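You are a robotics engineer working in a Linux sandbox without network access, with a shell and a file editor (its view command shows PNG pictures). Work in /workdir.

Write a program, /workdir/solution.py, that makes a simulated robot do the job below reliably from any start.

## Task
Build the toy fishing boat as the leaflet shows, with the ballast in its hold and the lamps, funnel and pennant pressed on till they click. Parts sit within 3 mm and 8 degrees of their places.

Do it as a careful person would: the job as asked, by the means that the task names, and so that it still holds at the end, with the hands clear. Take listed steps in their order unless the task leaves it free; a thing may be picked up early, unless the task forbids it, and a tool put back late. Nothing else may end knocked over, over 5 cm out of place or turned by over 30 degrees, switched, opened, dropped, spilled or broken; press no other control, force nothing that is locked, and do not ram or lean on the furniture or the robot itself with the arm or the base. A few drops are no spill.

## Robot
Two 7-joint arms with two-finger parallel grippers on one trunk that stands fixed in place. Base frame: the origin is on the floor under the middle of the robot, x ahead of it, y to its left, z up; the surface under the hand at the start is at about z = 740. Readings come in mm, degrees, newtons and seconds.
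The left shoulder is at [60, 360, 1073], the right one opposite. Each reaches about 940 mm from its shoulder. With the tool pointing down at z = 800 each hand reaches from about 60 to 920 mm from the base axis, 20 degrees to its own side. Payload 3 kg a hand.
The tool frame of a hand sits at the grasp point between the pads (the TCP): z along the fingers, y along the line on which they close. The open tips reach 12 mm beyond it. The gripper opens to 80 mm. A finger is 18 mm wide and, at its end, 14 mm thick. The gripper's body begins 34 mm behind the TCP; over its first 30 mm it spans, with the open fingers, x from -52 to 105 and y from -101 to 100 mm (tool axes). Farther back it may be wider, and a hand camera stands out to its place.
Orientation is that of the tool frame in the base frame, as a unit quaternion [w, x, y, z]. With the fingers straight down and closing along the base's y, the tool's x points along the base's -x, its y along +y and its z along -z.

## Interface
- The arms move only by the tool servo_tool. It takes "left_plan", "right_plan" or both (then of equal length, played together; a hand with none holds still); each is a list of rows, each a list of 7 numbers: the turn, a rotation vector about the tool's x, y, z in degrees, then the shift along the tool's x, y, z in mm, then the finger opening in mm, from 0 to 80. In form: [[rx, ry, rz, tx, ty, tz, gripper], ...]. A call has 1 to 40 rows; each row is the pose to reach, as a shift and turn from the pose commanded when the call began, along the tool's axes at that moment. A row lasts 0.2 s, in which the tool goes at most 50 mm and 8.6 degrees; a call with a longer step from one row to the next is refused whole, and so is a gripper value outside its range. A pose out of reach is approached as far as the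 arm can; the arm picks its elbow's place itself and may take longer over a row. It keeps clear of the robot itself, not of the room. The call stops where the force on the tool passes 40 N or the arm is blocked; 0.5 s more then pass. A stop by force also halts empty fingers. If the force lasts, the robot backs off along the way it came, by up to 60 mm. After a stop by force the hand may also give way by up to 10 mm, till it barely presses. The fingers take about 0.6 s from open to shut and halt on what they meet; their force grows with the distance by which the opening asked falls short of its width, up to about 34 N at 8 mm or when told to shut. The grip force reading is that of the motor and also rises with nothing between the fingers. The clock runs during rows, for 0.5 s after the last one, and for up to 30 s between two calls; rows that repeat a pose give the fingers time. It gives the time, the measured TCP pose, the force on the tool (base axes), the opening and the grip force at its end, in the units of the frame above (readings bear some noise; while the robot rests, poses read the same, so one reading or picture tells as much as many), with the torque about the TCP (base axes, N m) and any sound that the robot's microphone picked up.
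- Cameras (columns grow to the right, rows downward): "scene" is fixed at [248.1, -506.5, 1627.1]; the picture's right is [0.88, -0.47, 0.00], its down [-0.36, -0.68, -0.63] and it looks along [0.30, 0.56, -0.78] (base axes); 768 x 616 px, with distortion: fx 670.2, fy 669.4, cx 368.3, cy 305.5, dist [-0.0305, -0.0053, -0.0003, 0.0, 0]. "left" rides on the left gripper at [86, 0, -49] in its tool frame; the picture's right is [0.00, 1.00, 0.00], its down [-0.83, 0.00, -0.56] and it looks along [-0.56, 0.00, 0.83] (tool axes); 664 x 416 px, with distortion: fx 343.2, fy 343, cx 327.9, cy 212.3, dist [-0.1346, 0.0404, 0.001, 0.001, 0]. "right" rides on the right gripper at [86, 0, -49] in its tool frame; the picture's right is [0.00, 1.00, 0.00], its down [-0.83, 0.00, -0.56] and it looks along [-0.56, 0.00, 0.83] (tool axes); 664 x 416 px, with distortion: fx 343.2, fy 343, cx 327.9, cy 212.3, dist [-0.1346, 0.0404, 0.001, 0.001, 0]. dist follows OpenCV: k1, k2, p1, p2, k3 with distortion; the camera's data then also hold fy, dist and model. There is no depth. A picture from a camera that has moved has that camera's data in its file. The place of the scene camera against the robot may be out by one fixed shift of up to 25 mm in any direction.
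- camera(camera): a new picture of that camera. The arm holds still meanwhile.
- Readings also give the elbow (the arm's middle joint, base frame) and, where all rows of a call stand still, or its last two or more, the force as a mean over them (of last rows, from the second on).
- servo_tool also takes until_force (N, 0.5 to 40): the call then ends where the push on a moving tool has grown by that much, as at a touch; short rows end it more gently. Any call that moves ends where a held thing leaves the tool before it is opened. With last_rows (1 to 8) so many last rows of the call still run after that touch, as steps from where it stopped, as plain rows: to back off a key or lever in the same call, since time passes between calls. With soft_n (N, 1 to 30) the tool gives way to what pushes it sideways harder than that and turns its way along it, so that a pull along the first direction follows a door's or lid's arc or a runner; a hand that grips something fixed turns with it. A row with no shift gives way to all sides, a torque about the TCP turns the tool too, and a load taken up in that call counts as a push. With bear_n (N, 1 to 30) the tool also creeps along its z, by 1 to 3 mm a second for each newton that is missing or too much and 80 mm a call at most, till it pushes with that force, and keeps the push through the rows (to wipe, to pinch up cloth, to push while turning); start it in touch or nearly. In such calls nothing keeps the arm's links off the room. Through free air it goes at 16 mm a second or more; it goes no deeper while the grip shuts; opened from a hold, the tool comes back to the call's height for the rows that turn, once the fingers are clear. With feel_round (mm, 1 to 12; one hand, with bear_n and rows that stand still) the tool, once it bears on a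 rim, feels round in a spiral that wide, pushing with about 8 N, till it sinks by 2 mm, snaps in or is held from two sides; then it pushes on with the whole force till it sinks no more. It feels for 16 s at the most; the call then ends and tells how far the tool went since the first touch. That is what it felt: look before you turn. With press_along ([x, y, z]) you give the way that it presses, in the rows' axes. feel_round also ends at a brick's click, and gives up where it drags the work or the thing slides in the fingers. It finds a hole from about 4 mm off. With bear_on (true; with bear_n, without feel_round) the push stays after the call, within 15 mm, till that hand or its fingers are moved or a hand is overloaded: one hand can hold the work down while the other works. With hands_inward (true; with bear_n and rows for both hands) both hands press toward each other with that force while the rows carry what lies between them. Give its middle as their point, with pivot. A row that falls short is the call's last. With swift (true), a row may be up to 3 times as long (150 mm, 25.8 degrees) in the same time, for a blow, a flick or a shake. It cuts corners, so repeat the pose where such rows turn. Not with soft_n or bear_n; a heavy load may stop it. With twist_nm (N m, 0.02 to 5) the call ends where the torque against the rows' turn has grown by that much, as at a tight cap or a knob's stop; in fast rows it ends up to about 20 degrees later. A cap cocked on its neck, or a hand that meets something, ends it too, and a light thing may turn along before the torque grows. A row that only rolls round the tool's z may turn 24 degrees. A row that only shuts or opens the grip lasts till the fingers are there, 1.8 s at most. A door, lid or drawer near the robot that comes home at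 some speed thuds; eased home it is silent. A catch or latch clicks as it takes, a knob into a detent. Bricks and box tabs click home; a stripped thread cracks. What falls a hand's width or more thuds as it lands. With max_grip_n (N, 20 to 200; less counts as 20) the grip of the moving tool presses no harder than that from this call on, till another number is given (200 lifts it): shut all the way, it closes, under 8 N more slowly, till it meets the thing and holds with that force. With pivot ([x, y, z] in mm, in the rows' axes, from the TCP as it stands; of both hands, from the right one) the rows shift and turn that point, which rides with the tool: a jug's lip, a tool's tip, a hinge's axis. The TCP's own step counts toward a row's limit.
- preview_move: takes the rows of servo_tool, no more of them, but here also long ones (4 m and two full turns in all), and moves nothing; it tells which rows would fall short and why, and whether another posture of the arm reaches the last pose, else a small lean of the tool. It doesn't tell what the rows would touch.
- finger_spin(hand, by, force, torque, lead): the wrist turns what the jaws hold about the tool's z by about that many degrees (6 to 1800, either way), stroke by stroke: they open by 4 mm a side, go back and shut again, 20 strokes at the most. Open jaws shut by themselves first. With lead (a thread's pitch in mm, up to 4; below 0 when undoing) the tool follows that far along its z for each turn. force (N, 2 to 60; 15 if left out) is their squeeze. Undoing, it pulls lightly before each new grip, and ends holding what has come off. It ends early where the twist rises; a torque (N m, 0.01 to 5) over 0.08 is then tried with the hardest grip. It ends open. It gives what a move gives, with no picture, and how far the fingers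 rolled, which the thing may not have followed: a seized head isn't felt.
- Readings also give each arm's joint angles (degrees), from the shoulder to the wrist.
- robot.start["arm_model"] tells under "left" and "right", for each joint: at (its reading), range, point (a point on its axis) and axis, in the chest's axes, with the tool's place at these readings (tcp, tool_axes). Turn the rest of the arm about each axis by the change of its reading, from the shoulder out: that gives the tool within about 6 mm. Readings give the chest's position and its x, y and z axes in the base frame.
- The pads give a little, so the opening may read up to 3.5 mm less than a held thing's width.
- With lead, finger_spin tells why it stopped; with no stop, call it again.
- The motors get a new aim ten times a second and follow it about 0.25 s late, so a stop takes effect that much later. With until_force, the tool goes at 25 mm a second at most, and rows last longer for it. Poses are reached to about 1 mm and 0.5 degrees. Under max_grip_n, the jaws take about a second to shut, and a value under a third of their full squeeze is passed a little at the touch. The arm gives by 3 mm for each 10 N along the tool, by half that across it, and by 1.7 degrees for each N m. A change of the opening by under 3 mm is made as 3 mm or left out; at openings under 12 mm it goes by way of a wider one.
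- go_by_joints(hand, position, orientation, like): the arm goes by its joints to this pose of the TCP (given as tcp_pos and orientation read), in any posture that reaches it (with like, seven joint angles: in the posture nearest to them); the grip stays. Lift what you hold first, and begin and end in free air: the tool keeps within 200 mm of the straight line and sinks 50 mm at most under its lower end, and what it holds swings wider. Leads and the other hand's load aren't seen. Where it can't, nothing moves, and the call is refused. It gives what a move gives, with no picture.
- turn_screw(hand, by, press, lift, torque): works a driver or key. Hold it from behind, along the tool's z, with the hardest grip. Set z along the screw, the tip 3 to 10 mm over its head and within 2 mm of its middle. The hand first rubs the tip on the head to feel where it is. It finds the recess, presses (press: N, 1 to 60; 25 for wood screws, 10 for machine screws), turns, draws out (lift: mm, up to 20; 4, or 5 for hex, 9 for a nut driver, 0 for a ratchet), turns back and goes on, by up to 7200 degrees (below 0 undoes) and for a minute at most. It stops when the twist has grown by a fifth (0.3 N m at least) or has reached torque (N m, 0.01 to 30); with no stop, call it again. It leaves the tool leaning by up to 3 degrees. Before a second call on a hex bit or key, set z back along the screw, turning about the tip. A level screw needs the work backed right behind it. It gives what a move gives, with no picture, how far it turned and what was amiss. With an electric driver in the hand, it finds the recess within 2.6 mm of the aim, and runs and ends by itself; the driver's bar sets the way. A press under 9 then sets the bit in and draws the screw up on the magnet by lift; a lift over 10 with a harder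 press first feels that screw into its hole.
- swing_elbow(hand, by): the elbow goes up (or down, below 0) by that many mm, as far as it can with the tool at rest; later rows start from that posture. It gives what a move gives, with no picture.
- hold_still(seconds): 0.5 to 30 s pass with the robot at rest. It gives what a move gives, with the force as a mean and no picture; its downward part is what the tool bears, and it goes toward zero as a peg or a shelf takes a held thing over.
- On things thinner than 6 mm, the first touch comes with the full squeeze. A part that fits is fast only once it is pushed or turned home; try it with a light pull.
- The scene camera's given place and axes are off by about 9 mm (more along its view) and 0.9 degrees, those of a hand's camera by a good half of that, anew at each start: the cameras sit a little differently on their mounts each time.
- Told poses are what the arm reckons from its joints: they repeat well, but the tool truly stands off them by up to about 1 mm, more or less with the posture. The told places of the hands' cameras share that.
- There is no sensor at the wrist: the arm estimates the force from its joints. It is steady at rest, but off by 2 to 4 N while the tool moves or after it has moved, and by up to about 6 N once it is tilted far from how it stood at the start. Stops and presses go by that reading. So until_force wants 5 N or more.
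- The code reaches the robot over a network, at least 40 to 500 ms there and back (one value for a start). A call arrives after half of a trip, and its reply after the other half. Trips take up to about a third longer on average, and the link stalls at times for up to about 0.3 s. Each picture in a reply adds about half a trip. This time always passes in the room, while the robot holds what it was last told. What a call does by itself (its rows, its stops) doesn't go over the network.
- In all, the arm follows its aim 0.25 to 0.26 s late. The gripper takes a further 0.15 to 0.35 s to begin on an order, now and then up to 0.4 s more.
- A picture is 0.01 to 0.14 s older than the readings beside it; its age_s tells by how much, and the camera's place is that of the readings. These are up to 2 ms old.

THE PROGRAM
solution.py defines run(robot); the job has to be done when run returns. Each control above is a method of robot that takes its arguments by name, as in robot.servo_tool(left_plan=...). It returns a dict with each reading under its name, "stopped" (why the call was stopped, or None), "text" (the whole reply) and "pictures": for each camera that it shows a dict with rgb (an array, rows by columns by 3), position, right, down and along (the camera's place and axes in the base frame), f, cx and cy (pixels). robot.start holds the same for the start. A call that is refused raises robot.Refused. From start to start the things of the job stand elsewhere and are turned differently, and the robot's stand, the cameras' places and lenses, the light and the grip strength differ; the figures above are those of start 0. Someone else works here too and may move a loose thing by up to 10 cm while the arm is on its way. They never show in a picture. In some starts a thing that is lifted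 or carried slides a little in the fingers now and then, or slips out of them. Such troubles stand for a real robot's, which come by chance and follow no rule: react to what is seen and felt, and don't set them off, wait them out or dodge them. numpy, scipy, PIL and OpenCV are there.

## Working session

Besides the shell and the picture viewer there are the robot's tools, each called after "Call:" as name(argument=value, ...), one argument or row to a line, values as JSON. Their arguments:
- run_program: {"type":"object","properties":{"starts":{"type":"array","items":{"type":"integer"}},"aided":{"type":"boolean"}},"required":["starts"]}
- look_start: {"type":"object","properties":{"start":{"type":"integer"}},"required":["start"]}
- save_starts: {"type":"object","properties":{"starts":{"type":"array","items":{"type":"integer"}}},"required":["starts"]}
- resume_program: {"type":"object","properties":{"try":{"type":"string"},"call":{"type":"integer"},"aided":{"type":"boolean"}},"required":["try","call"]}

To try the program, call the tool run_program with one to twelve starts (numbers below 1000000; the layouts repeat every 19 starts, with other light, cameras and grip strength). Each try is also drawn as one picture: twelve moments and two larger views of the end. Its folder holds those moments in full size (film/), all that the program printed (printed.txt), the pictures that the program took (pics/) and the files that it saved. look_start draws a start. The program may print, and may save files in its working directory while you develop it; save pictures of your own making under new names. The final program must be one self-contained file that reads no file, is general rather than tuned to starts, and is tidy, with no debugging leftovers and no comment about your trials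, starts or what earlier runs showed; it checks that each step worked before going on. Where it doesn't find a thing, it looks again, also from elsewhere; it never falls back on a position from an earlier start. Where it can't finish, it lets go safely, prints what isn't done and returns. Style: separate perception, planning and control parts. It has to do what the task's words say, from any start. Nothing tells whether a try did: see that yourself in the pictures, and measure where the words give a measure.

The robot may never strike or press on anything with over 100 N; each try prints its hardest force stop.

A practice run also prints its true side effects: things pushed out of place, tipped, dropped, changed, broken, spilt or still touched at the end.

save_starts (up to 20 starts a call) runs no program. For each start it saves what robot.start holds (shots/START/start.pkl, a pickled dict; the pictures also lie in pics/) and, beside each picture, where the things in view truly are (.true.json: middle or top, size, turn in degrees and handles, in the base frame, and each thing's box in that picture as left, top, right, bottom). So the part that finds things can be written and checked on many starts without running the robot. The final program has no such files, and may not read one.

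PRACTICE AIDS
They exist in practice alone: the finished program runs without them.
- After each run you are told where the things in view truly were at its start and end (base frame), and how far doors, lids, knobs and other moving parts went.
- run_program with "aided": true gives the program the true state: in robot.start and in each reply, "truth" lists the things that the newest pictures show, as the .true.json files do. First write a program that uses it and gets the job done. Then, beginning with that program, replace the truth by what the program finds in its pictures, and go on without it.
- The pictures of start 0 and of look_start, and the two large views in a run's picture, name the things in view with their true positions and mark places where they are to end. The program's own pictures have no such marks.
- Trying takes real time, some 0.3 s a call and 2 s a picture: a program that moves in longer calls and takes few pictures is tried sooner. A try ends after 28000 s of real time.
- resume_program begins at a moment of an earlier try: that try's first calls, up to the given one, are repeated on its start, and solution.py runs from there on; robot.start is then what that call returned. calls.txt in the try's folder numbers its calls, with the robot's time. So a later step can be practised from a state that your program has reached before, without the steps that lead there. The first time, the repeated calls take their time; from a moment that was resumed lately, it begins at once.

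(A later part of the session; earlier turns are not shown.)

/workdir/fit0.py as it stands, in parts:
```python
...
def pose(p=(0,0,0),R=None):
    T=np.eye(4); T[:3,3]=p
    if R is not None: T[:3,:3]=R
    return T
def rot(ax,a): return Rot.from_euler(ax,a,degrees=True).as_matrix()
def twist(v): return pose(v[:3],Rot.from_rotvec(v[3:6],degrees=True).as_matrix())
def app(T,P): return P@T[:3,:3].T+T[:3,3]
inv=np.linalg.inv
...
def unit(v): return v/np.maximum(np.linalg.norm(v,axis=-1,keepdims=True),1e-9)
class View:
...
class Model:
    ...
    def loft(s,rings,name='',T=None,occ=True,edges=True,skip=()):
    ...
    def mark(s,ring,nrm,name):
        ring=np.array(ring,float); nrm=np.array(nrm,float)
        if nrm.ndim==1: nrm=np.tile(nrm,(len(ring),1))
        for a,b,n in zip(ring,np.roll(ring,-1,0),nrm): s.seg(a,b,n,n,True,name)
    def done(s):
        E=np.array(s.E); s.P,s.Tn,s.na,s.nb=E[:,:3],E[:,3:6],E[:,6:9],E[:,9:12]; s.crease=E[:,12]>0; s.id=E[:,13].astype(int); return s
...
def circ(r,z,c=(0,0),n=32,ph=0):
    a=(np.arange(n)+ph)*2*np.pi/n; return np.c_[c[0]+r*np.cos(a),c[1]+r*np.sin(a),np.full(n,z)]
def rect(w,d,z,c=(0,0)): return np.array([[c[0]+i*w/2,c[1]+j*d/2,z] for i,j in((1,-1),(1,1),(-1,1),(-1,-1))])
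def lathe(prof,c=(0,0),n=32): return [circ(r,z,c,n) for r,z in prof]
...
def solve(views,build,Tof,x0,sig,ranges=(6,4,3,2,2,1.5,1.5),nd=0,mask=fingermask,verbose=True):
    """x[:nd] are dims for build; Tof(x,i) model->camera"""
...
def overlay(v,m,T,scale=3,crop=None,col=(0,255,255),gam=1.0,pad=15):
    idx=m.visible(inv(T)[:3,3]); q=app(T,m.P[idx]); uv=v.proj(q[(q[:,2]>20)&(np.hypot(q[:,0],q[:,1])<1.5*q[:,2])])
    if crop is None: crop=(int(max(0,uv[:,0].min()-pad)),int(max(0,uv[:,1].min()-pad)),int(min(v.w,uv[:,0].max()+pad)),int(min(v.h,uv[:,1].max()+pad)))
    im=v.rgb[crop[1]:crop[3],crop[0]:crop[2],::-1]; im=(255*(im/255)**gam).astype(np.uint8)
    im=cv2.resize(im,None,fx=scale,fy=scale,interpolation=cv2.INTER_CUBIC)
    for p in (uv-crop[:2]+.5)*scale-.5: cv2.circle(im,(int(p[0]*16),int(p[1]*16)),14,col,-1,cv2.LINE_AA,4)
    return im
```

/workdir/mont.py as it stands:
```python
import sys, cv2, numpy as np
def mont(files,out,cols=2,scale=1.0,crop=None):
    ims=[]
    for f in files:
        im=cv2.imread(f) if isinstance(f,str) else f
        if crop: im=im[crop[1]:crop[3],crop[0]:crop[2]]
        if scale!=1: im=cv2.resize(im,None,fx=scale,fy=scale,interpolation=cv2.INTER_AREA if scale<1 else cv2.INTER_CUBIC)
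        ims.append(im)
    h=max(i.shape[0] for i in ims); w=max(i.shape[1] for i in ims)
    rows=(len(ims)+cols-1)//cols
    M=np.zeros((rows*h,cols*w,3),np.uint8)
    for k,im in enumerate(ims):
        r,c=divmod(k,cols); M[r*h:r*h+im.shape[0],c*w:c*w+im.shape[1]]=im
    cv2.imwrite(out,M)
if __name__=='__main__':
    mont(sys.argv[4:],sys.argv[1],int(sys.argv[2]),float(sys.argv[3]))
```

View /workdir/v/a.png

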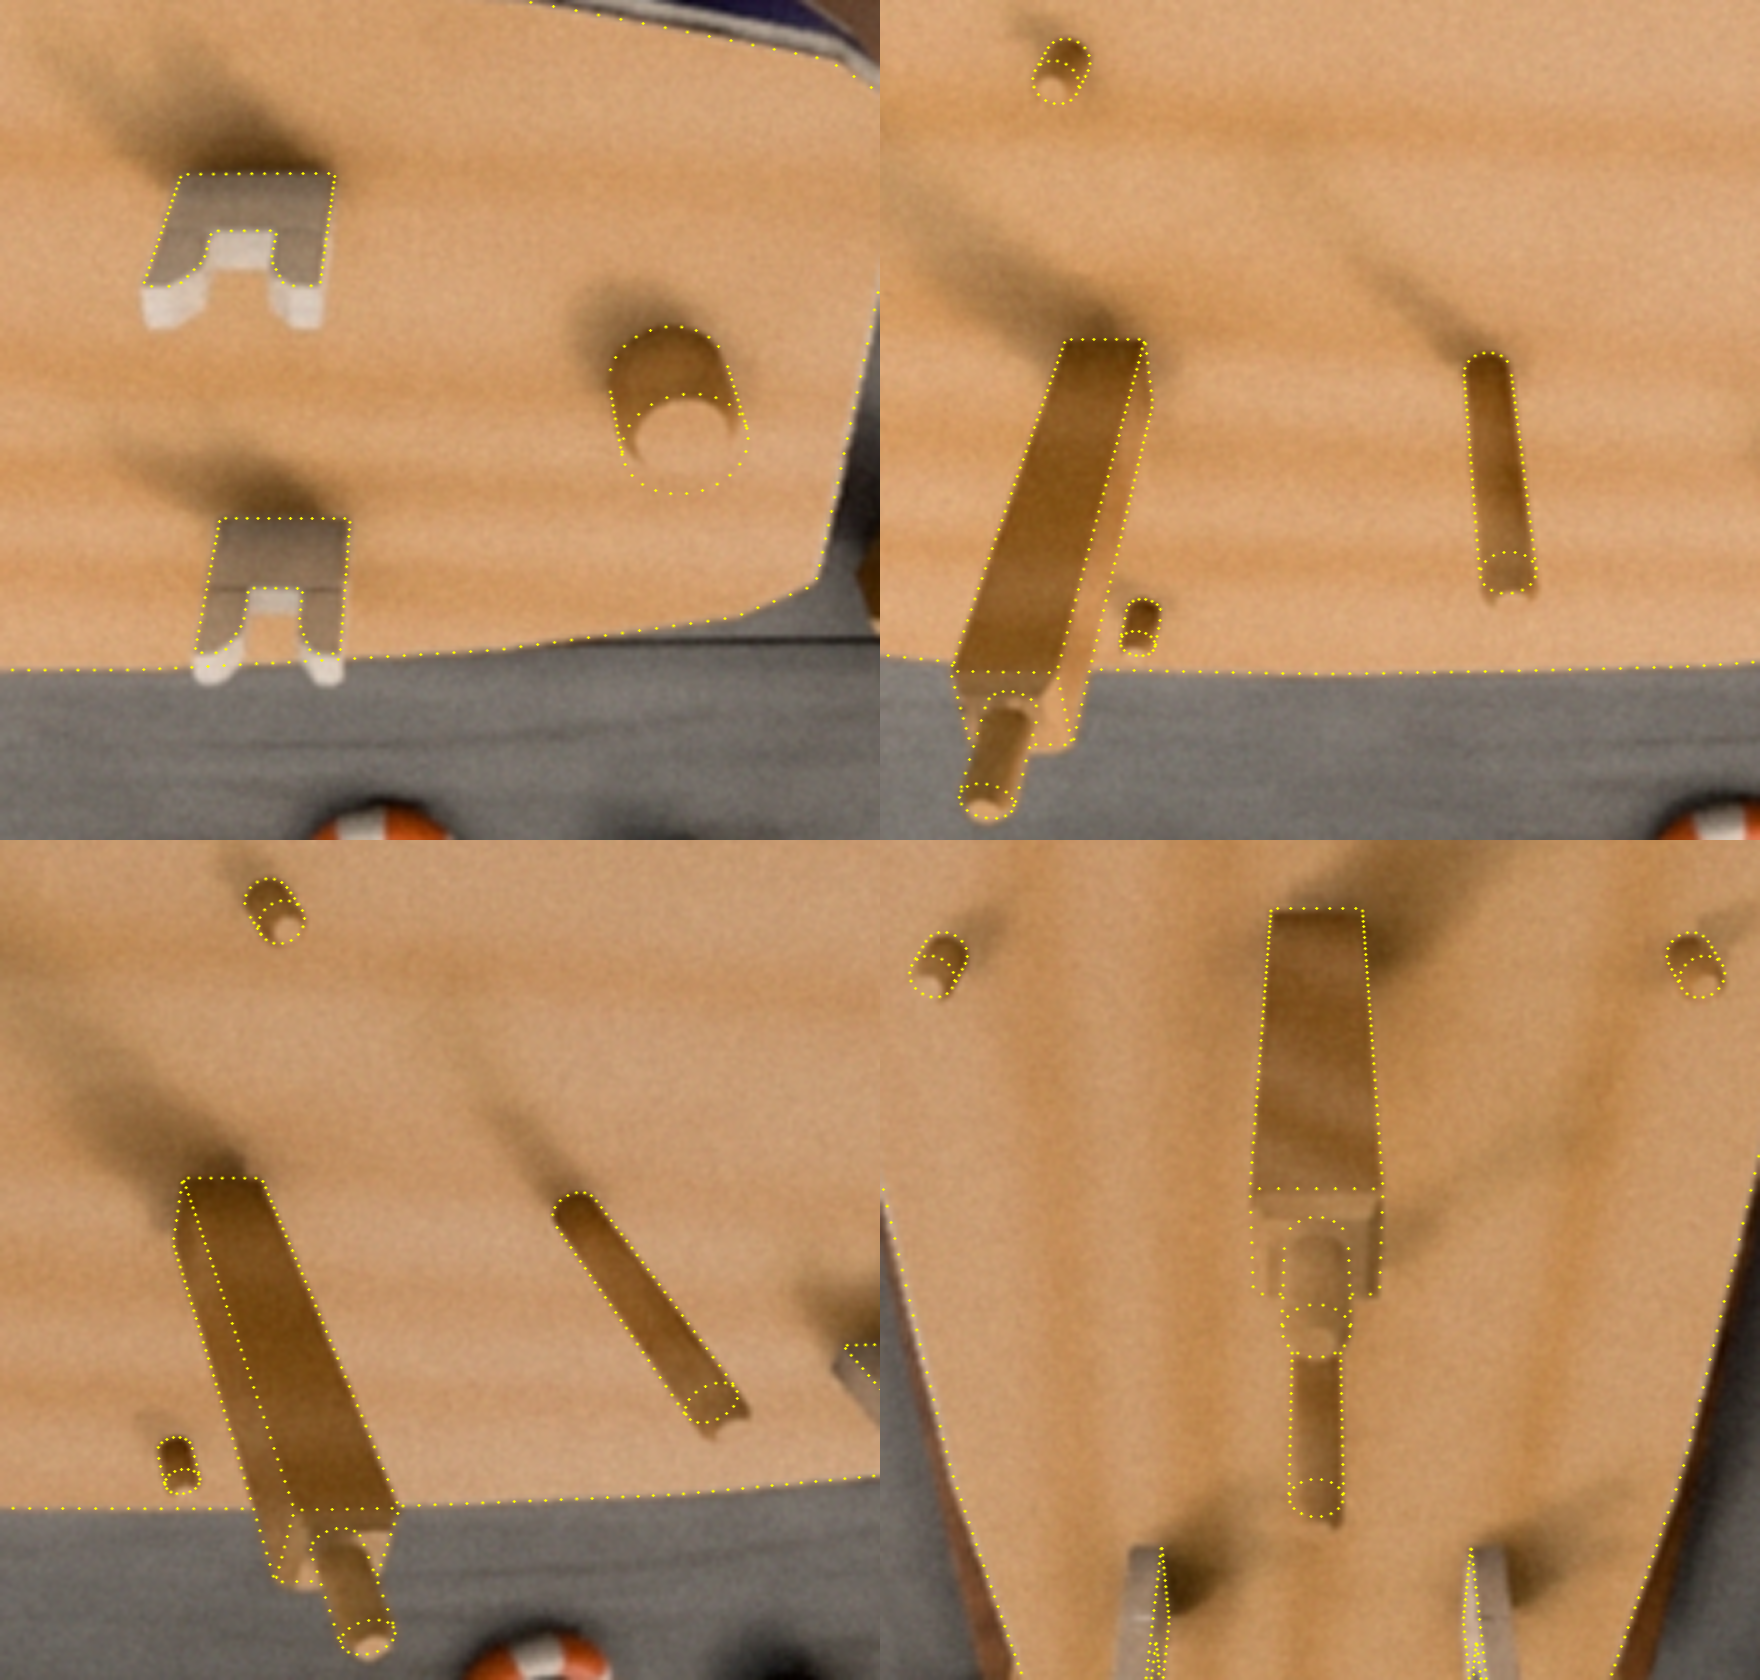

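```bash
cd /workdir; cat > parts0.py <<'E'
from fit0 import *
from mont import mont
import json,sys
S=pickle.load(open('runs/005_start0/shots.pkl','rb'))
CC=pickle.load(open('dev/hull1.pkl','rb'))[2]
TR={t['name']:t for t in json.load(open('shots/0/pics/000_scene.true.json'))['things']}
UP=(0,0,1)
def deck(p,m):
    m.loft([rect(p.L,p.W,0),rect(p.L,p.W,p.H)]); m.mark(rect(p.s,p.s,p.H,(p.sx,0)),UP,'a'); m.mark(circ(p.r,p.H,(p.rx,0),16),UP,'b')
def wheel(p,m):
    m.loft([rect(p.L,p.L,0),rect(p.L,p.L,p.H)]); m.mark(rect(p.s,p.s,p.H),UP,'a')
def tub(p,m):
    m.loft(lathe([(p.R,0),(p.R,p.H)])); m.mark(circ(p.r,p.H,n=16),UP,'a')
def hatch(p,m):
    m.loft([rect(p.L,p.W,p.z0),rect(p.L,p.W,p.z1)]); m.loft(lathe([(p.r,p.z1),(p.r,p.zc),(p.rt,p.H)],n=24))
def ballast(p,m):
    m.loft([rect(p.L,p.W,p.z0),rect(p.L,p.W,p.z1)]); m.loft([rect(p.l,p.w,p.z1),rect(p.l,p.w,p.H)])
def mast(p,m):
    m.loft([rect(p.B,p.B,0),rect(p.B,p.B,p.BH)]); m.loft(lathe([(p.R,p.BH),(p.R,p.zs)],n=24)); m.loft(lathe([(p.r,p.zs),(p.r,p.H-1),(p.rt,p.H)],n=24))
def buoy(p,m):
    a=np.arange(17)*np.pi/8-np.pi/2
    m.loft(lathe([(p.R+p.r*np.cos(t),p.r+p.r*np.sin(t)) for t in a[:-1]]),occ=False,skip=(0,15))
def drum(p,m):
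    T=pose((0,0,p.zc),rot('x',90))
    m.loft(lathe([(p.R,-p.a),(p.R,p.a)]),T=T)
    for z0,z1 in((-p.b,-p.a),(p.a,p.b)): m.loft([circ(p.F,z0,n=8,ph=.5),circ(p.F,z1,n=8,ph=.5)],T=T)
    for z0,z1 in((-p.e,-p.b),(p.b,p.e)): m.loft(lathe([(p.r,z0),(p.r,z1)],n=16),T=T)
def lamp(p,m):
    T=pose((-10,0,7),rot('y',90))
    m.loft(lathe([(p.R0,0),(p.R,1),(p.R,p.z1)]),T=T); m.loft(lathe([(p.Rg,p.z1),(p.Rg,p.z2),(p.r3,p.z3),(p.r4,p.H)]),T=T)
    m.mark(app(T,circ(p.r,0,n=16)),(-1,0,0),'h')
def funnel(p,m):
    T=pose((-19,0,12),rot('y',90))
    m.loft(lathe([(p.R,0),(p.R,p.H)]),T=T)
    for z in(p.z1,p.z2): m.mark(app(T,circ(p.R,z)),unit(circ(1,0,ph=.5))@T[:3,:3].T,'b')
def pennant(p,m):
    T=pose((0,0,p.zc),rot('y',p.tilt)@rot('z',p.roll))@pose((0,0,-17))
    m.loft(lathe([(p.R0,0),(p.R,1),(p.R,p.z1),(p.r1,p.z2)]),T=T); m.loft(lathe([(p.r,p.z2),(p.r,p.H-1),(p.r-.8,p.H)],n=16),T=T)
    m.mark(app(T,circ(p.h,0,n=16)),-T[:3,2],'h')
    for sg in(1,-1): m.mark(app(T,np.array([(p.r,sg*.4,p.f0),(p.ft,sg*.4,p.fz),(p.r,sg*.4,p.f1)])),sg*T[:3,1],'f')
P={'deck house':(deck,dict(L=90,W=52,H=24,s=11,sx=24,r=3.4,rx=-24)),'wheelhouse':(wheel,dict(L=42,H=26,s=11)),'wheelhouse roof':(wheel,dict(L=50,H=9,s=11)),
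'lookout tub':(tub,dict(R=12,H=14,r=3.4)),'hatch cover':(hatch,dict(L=58,W=48,z0=5,z1=10,r=6,zc=22,rt=5,H=23)),'ballast weight':(ballast,dict(L=50,W=38,z0=4,z1=8,l=26,w=6,H=20)),
'mast':(mast,dict(B=60,BH=28,R=6,zs=106,r=3,rt=2.2,H=130)),'toy lifebuoy':(buoy,dict(R=13,r=5)),'net drum':(drum,dict(zc=15,R=12,a=18,b=22,F=16.2,e=32,r=2.5)),
'roof lamp':(lamp,dict(R0=6.3,R=7,z1=4,Rg=6.7,z2=15,r3=5.5,z3=18.5,r4=3,H=20,r=2.7)),'port lamp':(lamp,dict(R0=6.3,R=7,z1=4,Rg=6.7,z2=15,r3=5.5,z3=18.5,r4=3,H=20,r=2.7)),
'ship funnel':(funnel,dict(R=12,H=38,z1=22,z2=29)),'pennant':(pennant,dict(zc=5.5,tilt=99,roll=float(os.environ.get('ROLL',-85)),R0=6.8,R=7.5,z1=12,r1=4,z2=15,r=3.5,H=35,h=3.3,f0=17,f1=33,fz=25,ft=34))}
def yaw0(n):
    t=TR[n]; y=t['yaw']; c=np.array(t['centre'][:2],float)
    if n=='pennant': y=19; c=np.array([580.5,-284])
    return c,y
out=[]
for n in (sys.argv[1:] or P):
    f,D=P[n]; ids=[i for i,s in enumerate(S) if s['tag']==n]; V=[View(S[i]['pic']) for i in ids]; cc=twist(CC[S[ids[0]]['side']=='right'])
    names=list(D); nd=len(D)
    def build(d):
        m=Model(1.2); f(type('P',(),dict(zip(names,d))),m); return m.done()
    def Tof(x,i):
        h=x[nd:nd+4]; e=x[nd+4+3*i:nd+7+3*i]
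        return inv(pose(e)@V[i].told@cc)@pose(h[:3],rot('z',h[3]))
    c,y=yaw0(n)
    x=np.r_[list(D.values()),c,740,y,np.zeros(3*len(V))]
    x,sd,_,_=solve(V,build,Tof,x,np.r_[np.full(nd,.01),2,2,.3,3,[.3]*3*len(V)],(8,6,4,3),nd,verbose=False)
    x,sd,_,_=solve(V,build,Tof,x,np.r_[np.full(nd,1.),2,2,.1,3,[.2]*3*len(V)],(4,4,3,3,2,2,1.5),nd)
    print(n,dict(zip(names,x[:nd].round(2).tolist())),x[nd:nd+4].round(1),x[nd+4:].round(1))
    m=build(x[:nd])
    for i in range(3):
        im=overlay(V[i],m,Tof(x,i),8,gam=.8); s=480/max(im.shape); out.append(overlay(V[i],m,Tof(x,i),8*s,gam=.8))
mont(out[:12],'v/a.png',4); 
if len(out)>12: mont(out[12:27],'v/b.png',4)
if len(out)>27: mont(out[27:],'v/c.png',4)
E
time python3 parts0.py
```

```text
n 1145 inl 0.99 med 0.093
deck house {'L': 90.26, 'W': 51.93, 'H': 23.79, 's': 11.25, 'sx': 23.18, 'r': 3.74, 'rx': -25.12} [468.7 300.4 740.1  79.4] [-0.5  0.3 -0.2  0.4  0.6  0.   0.1 -0.9 -0.1]
n 777 inl 0.8 med 0.116
wheelhouse {'L': 41.98, 'H': 25.87, 's': 11.29} [680.  399.  740.1  76.4] [-0.9 -0.7 -0.4  0.3  0.5  0.2  0.6  0.2  0.1]
n 783 inl 0.9 med 0.193
wheelhouse roof {'L': 49.54, 'H': 8.91, 's': 11.62} [468.7 108.9 739.5 -25. ] [-0.6  0.1  0.4  0.6  0.6  0.1 -0.  -0.8 -0.1]
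n 386 inl 0.77 med 0.143
lookout tub {'R': 12.03, 'H': 13.98, 'r': 3.41} [ 454.1 -150.7  739.9 -122.3] [ 0.1 -0.2  0.  -0.5  0.  -0.   0.4  0.2  0.1]
n 874 inl 0.86 med 0.198
hatch cover {'L': 57.89, 'W': 47.66, 'z0': 5.04, 'z1': 10.2, 'r': 5.85, 'zc': 21.03, 'rt': 4.65, 'H': 22.59} [ 543.7 -148.2  740.    68.3] [-0.4 -0.3 -0.2 -0.3  0.6  0.1  0.7 -0.3  0.1]
n 972 inl 0.82 med 0.196
ballast weight {'L': 49.67, 'W': 37.54, 'z0': 7.18, 'z1': 7.34, 'l': 24.33, 'w': 5.21, 'H': 19.29} [ 717.9 -320.6  739.9   56.2] [-0.6 -0.4  0.2 -0.3  0.6 -0.2  0.8 -0.2  0.1]
n 1511 inl 0.81 med 0.182
mast {'B': 59.86, 'BH': 27.92, 'R': 5.85, 'zs': 104.13, 'r': 3.05, 'rt': 2.32, 'H': 130.3} [ 660.7 -197.6  739.7  -60.9] [-0.4 -0.3  0.  -0.4  0.7  0.   0.7 -0.4  0.2]
n 534 inl 0.95 med 0.149
toy lifebuoy {'R': 13.05, 'r': 4.96} [784.7 209.3 740.9 125.5] [-0.3  0.1 -0.4  0.3  0.3 -0.3 -0.  -0.4 -0.3]
n 1029 inl 0.78 med 0.12
net drum {'zc': 15.02, 'R': 12.53, 'a': 18.01, 'b': 22.03, 'F': 16.22, 'e': 31.79, 'r': 2.88} [700.5 325.3 740.8 121.4] [-0.2  0.  -0.4  0.2  0.3 -0.2 -0.  -0.3 -0.2]
n 373 inl 0.81 med 0.242
roof lamp {'R0': 7.37, 'R': 6.99, 'z1': 4.05, 'Rg': 7.03, 'z2': 15.21, 'r3': 5.33, 'z3': 18.08, 'r4': 2.7, 'H': 19.26, 'r': 2.8} [381.9  26.2 740.1  41.6] [-0.1 -0.3 -0.1 -0.5  0.2 -0.1  0.6  0.   0. ]
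n 355 inl 0.71 med 0.271
port lamp {'R0': 6.61, 'R': 7.19, 'z1': 3.45, 'Rg': 7.04, 'z2': 15.25, 'r3': 5.58, 'z3': 18.46, 'r4': 2.71, 'H': 19.8, 'r': 3.44} [ 576.5 -337.7  740.3   29.4] [-0.3 -0.3 -0.2 -0.3  0.3 -0.2  0.6  0.   0. ]
n 630 inl 0.59 med 0.181
ship funnel {'R': 11.94, 'H': 37.54, 'z1': 20.28, 'z2': 28.36} [804.8 288.1 740.9  44.8] [-0.4  0.2 -0.3  0.5  0.3 -0.2 -0.2 -0.6 -0.5]
n 533 inl 0.49 med 0.311
pennant {'zc': 5.65, 'tilt': 98.72, 'roll': -85.02, 'R0': 7.18, 'R': 7.5, 'z1': 11.56, 'r1': 3.56, 'z2': 14.7, 'r': 3.54, 'H': 34.67, 'h': 3.97, 'f0': 17.09, 'f1': 33.03, 'fz': 25.0, 'ft': 34.0} [ 581.3 -284.   740.8   19.5] [ 0.1 -0.2  0.1 -0.5  0.7 -0.6  0.4 -0.5 -0.3]
real	0m30.692s
user	0m30.708s
sys	0m0.204s
```

View /workdir/v/b.png

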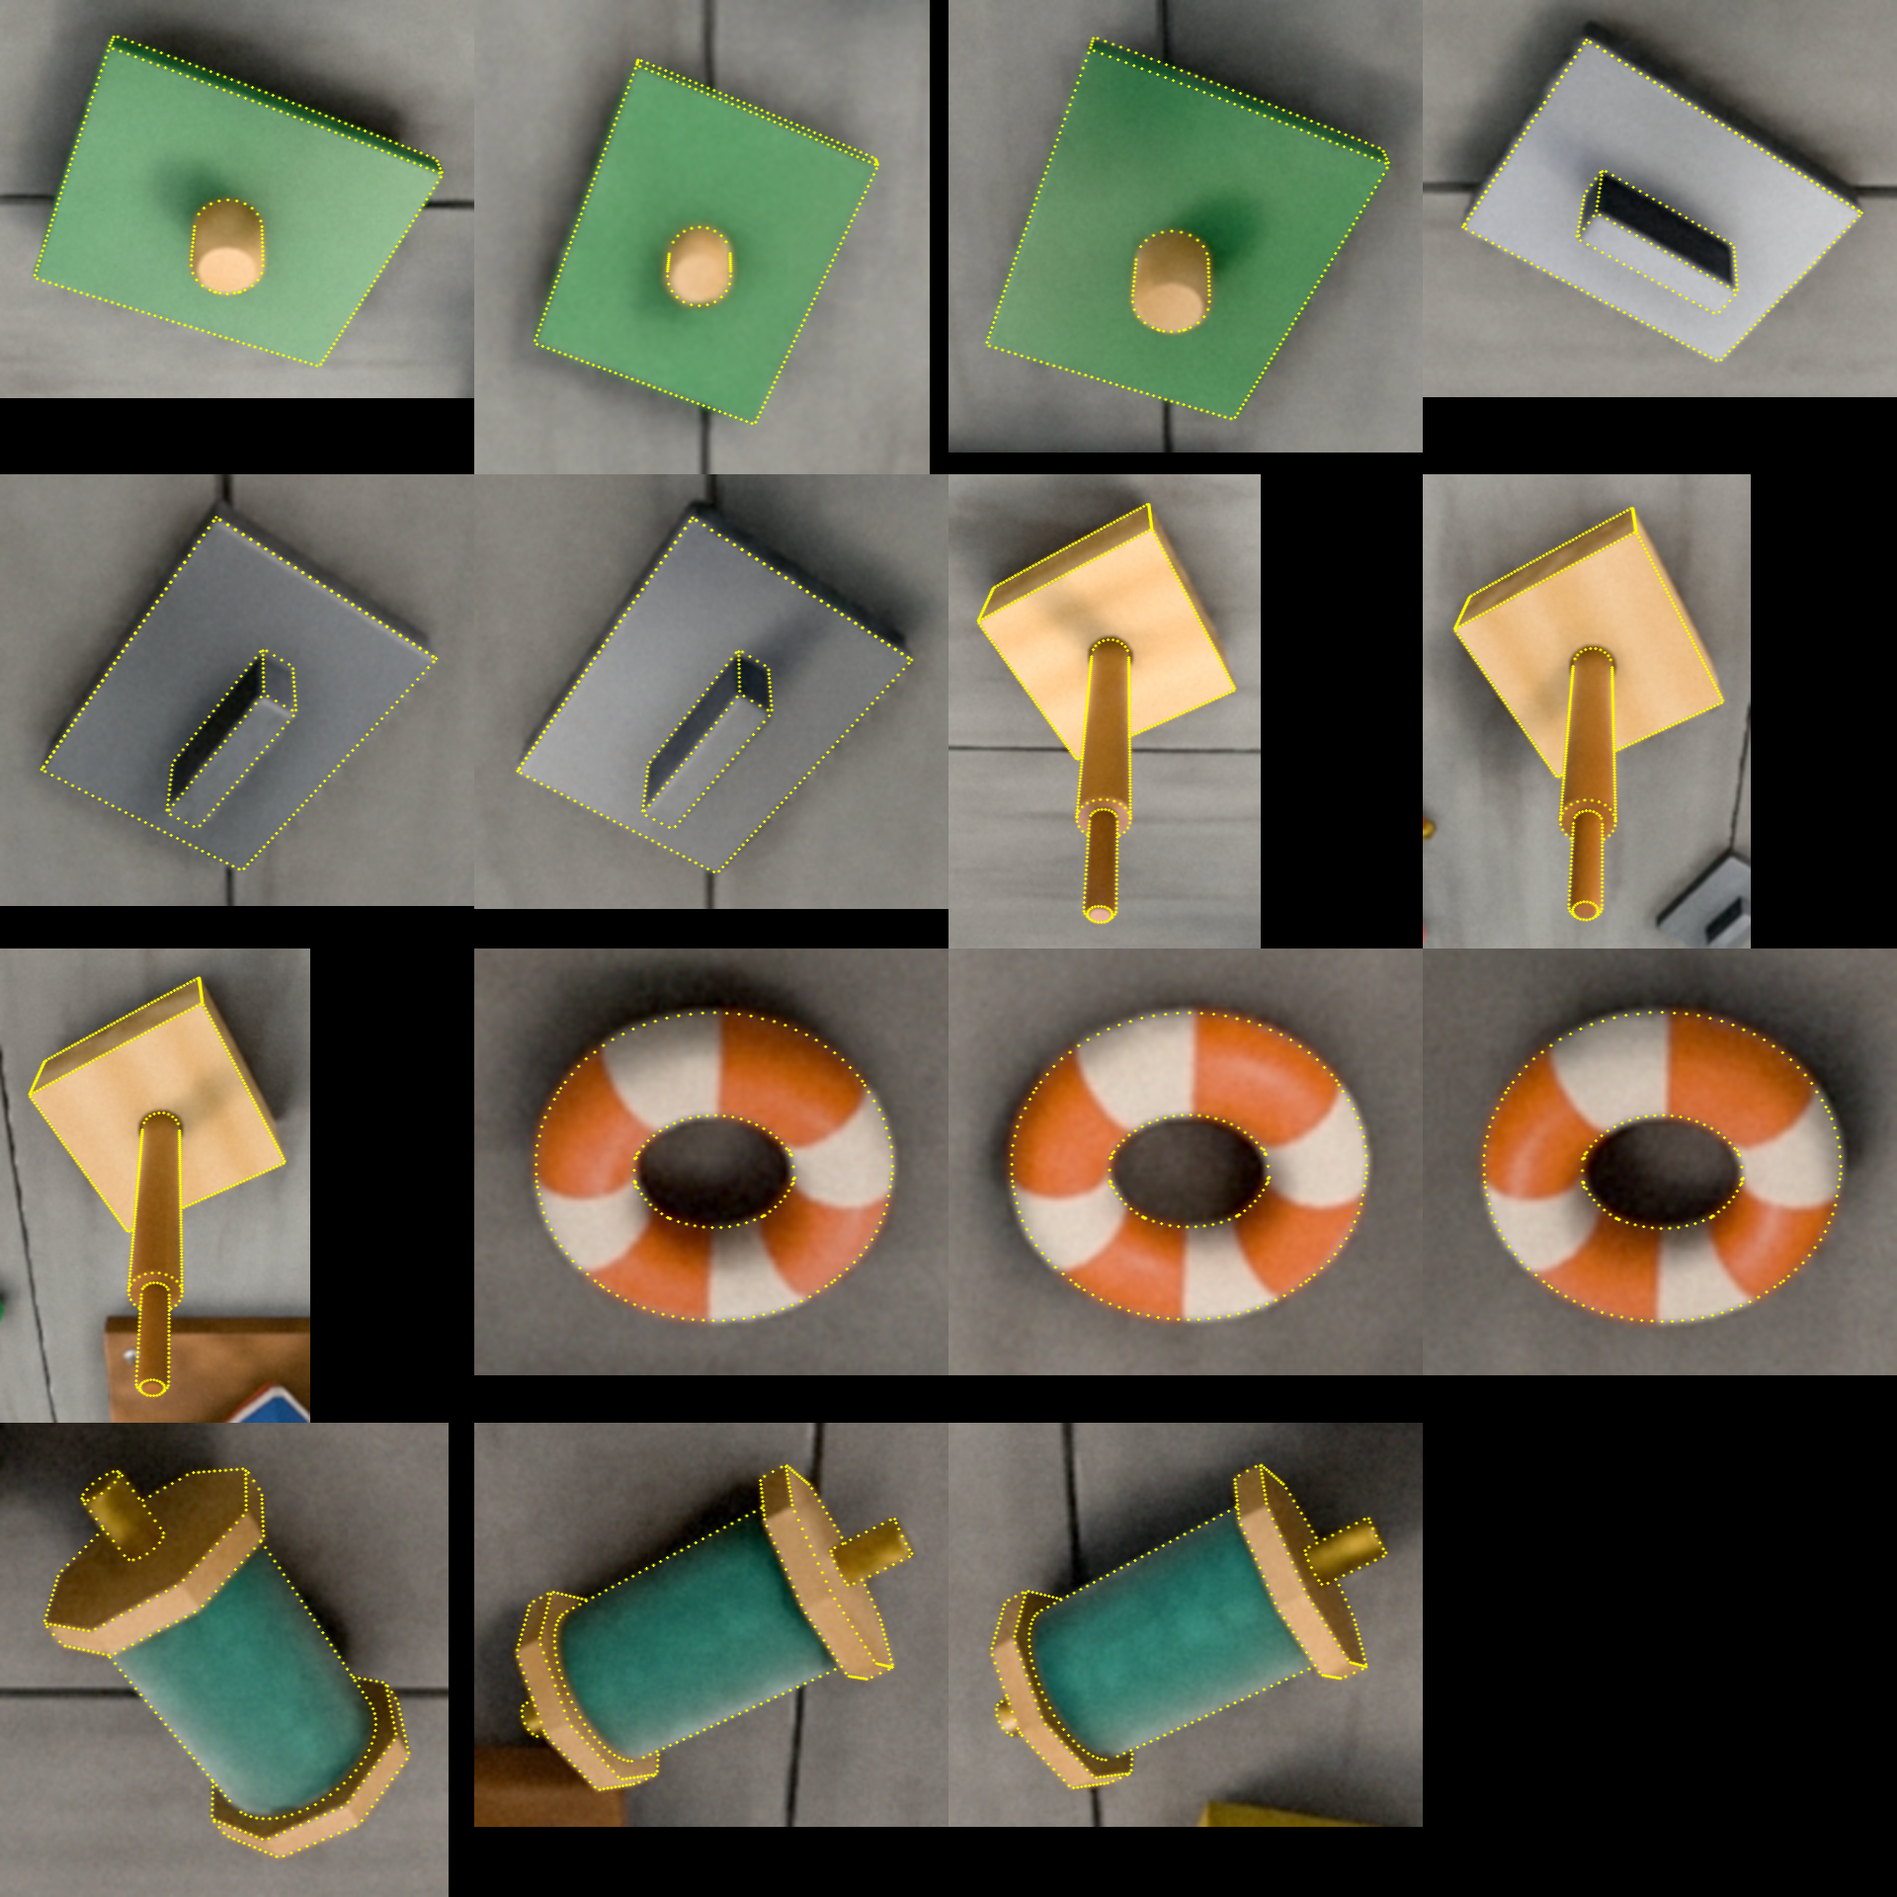

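View /workdir/v/c.png

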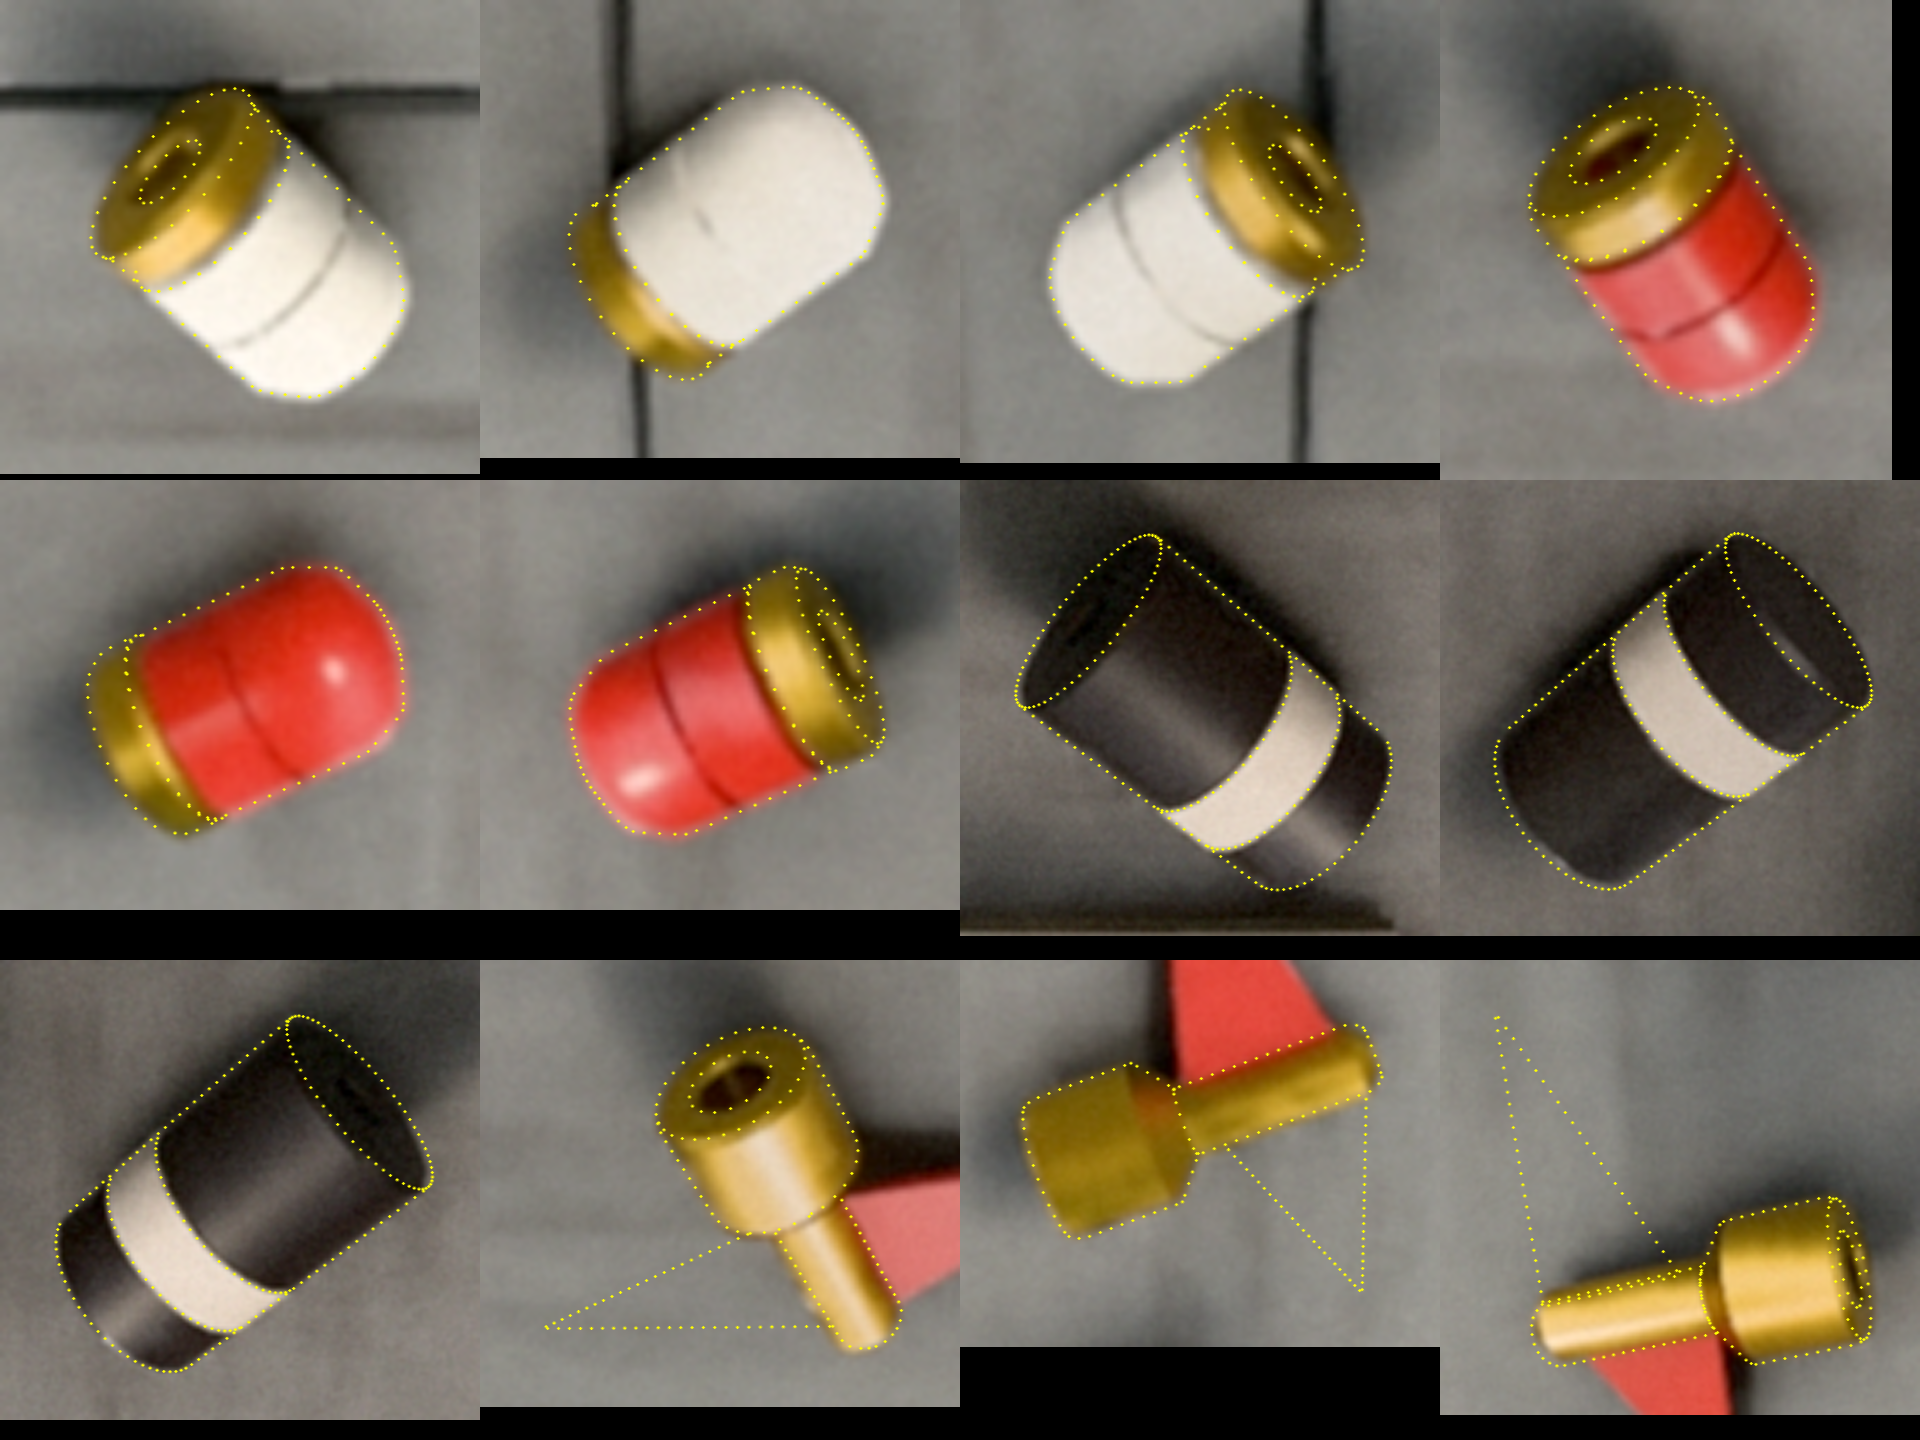

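```bash
cd /workdir; ROLL=85 python3 parts0.py pennant; cat > lib1.py <<'E'
import numpy as np, pickle, time
from scipy.spatial.transform import Rotation as Rot
np.set_printoptions(suppress=True,linewidth=200,precision=2)
def pose(p=(0,0,0),R=None):
    T=np.eye(4); T[:3,3]=p
    if R is not None: T[:3,:3]=R
    return T
def rot(ax,a): return Rot.from_euler(ax,a,degrees=True).as_matrix()
def q2R(q): return Rot.from_quat([q[1],q[2],q[3],q[0]]).as_matrix()
inv=np.linalg.inv
DOWN=np.diag([-1.,1,-1])
def ori(yaw,tilt=0): return rot('z',yaw)@rot('y',tilt)@DOWN   # tilt>0: camera side up
SH=[]
class Arm:
    def __init__(s,robot,side):
        s.r=robot; s.side=side; s.sg=1 if side=='left' else -1; s.o=robot.start; s.g=min(80,robot.start[side+'_width'])
    @property
    def T(s): return pose(s.o[s.side+'_tcp_pos'],q2R(s.o[s.side+'_orientation']))
    def split(s,T):
        z=T[:3,2]; ax=np.cross([0,0,-1],z); n=np.linalg.norm(ax); sw=ax/max(n,1e-9)*np.arctan2(n,-z[2])
        M=Rot.from_rotvec(-sw).as_matrix()@T[:3,:3]@DOWN; psi=np.degrees(np.arctan2(M[1,0],M[0,0]))
        w=T[:3,3]-207*z; mid=np.degrees(np.arctan2(w[1]-360*s.sg,w[0]-60))-45*s.sg
        return np.r_[T[:3,3],np.degrees(sw),(psi-mid+180)%360-180+mid]
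    def join(s,v): return pose(v[:3],Rot.from_rotvec(v[3:6],degrees=True).as_matrix()@rot('z',v[6])@DOWN)
    def call(s,rows,quiet=False,**kw):
        s.o=o=s.r.servo_tool(**{s.side+'_plan':[[float(x) for x in r] for r in rows]},**kw)
        s.extra=[l for l in o['text'].split('\n') if not l.startswith(('left_','right_','chest','clock')) and 'joints allow' not in l]
        return o
    def say(s,tag='',goal=None):
        o=s.o; T=s.T; e=''
        if goal is not None: e=f'err {T[:3,3]-goal[:3,3]} {np.degrees(Rot.from_matrix(T[:3,:3]@goal[:3,:3].T).as_rotvec())}'
        print(tag,s.side,o['clock'],T[:3,3],e,'F',o[s.side+'_force'],'w',o[s.side+'_width'],o[s.side+'_grip_force'],'q',o[s.side+'_joint angles'],s.extra)
    def go(s,p,R,g=None,step=45,tag='go',**kw):
        if g is not None: s.g=g
        G=pose(p,R); a=s.split(s.T); b=s.split(G); d=b-a
        n=int(max(np.ceil(np.linalg.norm(d[:3])/step),np.ceil((np.linalg.norm(d[3:6])+abs(d[6]))/8),1))
        path=[s.join(a+d*(i+1)/n) for i in range(n)]
        while path:
            part,path=path[:20],path[20:]; T0=inv(s.T)
            rows=[np.r_[Rot.from_matrix((T0@P)[:3,:3]).as_rotvec(degrees=True),(T0@P)[:3,3],s.g] for P in part]
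            try: s.call(rows+rows[-1:],**kw)
            except s.r.Refused as e: print('refused',e); break
            if s.o['stopped']: break
        s.say(tag,G); return s.o
    def shift(s,d,g=None,step=45,tag='shift',rep=1,**kw):
        if g is not None: s.g=g
        d=np.array(d,float); T=s.T; n=int(max(1,np.ceil(np.linalg.norm(d)/step))); dl=T[:3,:3].T@d
        rows=[np.r_[0,0,0,dl*(i+1)/n,s.g] for i in range(n)]
        s.call(rows+rows[-1:]*rep,**kw); s.say(tag,pose(T[:3,3]+d,T[:3,:3])); return s.o
    def grip(s,g,**kw):
        s.g=g; s.call([[0,0,0,0,0,0,g]]*2,**kw); s.say('grip')
    def shot(s,tag=''):
        o=s.r.camera(camera=s.side); SH.append(dict(tag=tag,side=s.side,pic=o['pictures'][s.side],keys={k:v for k,v in o.items() if k!='pictures'})); s.o=o; return o
    def look(s,target,yaw,dist,tilt=0,tag='',g=None):
        R=ori(yaw,tilt); s.go(np.array(target)-R@(np.array([86,0,-49.])+np.array([-0.56,0,0.83])*dist),R,g); return s.shot(tag)
def save(): pickle.dump(SH,open('shots.pkl','wb'))
def truth(o): return {t['name']:t for t in o['truth']}
E
cat lib1.py > solution.py; cat >> solution.py <<'E'
def run(robot):
    R=Arm(robot,'right'); L=Arm(robot,'left')
    h=np.array(truth(robot.start)['toy hull']['centre']); h[2]=798
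    for a in (L,R): a.go([400,400*a.sg,1080],DOWN)
    for a in (L,R):
        s=a.sg
        for x,dy,t in ((430,300,15),(690,300,15),(690,80,15),(430,60,15)):
            a.go([x,h[1]+s*dy,1070],ori(0,t)); a.shot('survey')
        for yaw,tilt,dy,g in ((0,0,0,80),(s*45,-10,20,80),(-s*90,0,0,30),(-s*170,30,0,30),(-s*100,30,0,80),(-s*30,15,0,10)):
            a.look(h+[0,s*dy,0],yaw,250,tilt,'cal',g)
        a.go([400,400*s,1080],DOWN,80)
    save()
E
```

```text
n 553 inl 0.61 med 0.322
pennant {'zc': 5.71, 'tilt': 98.99, 'roll': 84.55, 'R0': 6.62, 'R': 7.53, 'z1': 12.1, 'r1': 3.78, 'z2': 15.19, 'r': 3.48, 'H': 35.38, 'h': 3.25, 'f0': 16.33, 'f1': 32.83, 'fz': 24.81, 'ft': 33.81} [ 581.  -284.8  740.2   19.3] [-0.1 -0.6  0.1 -0.3  0.5 -0.4  0.4  0.1  0.1]
```

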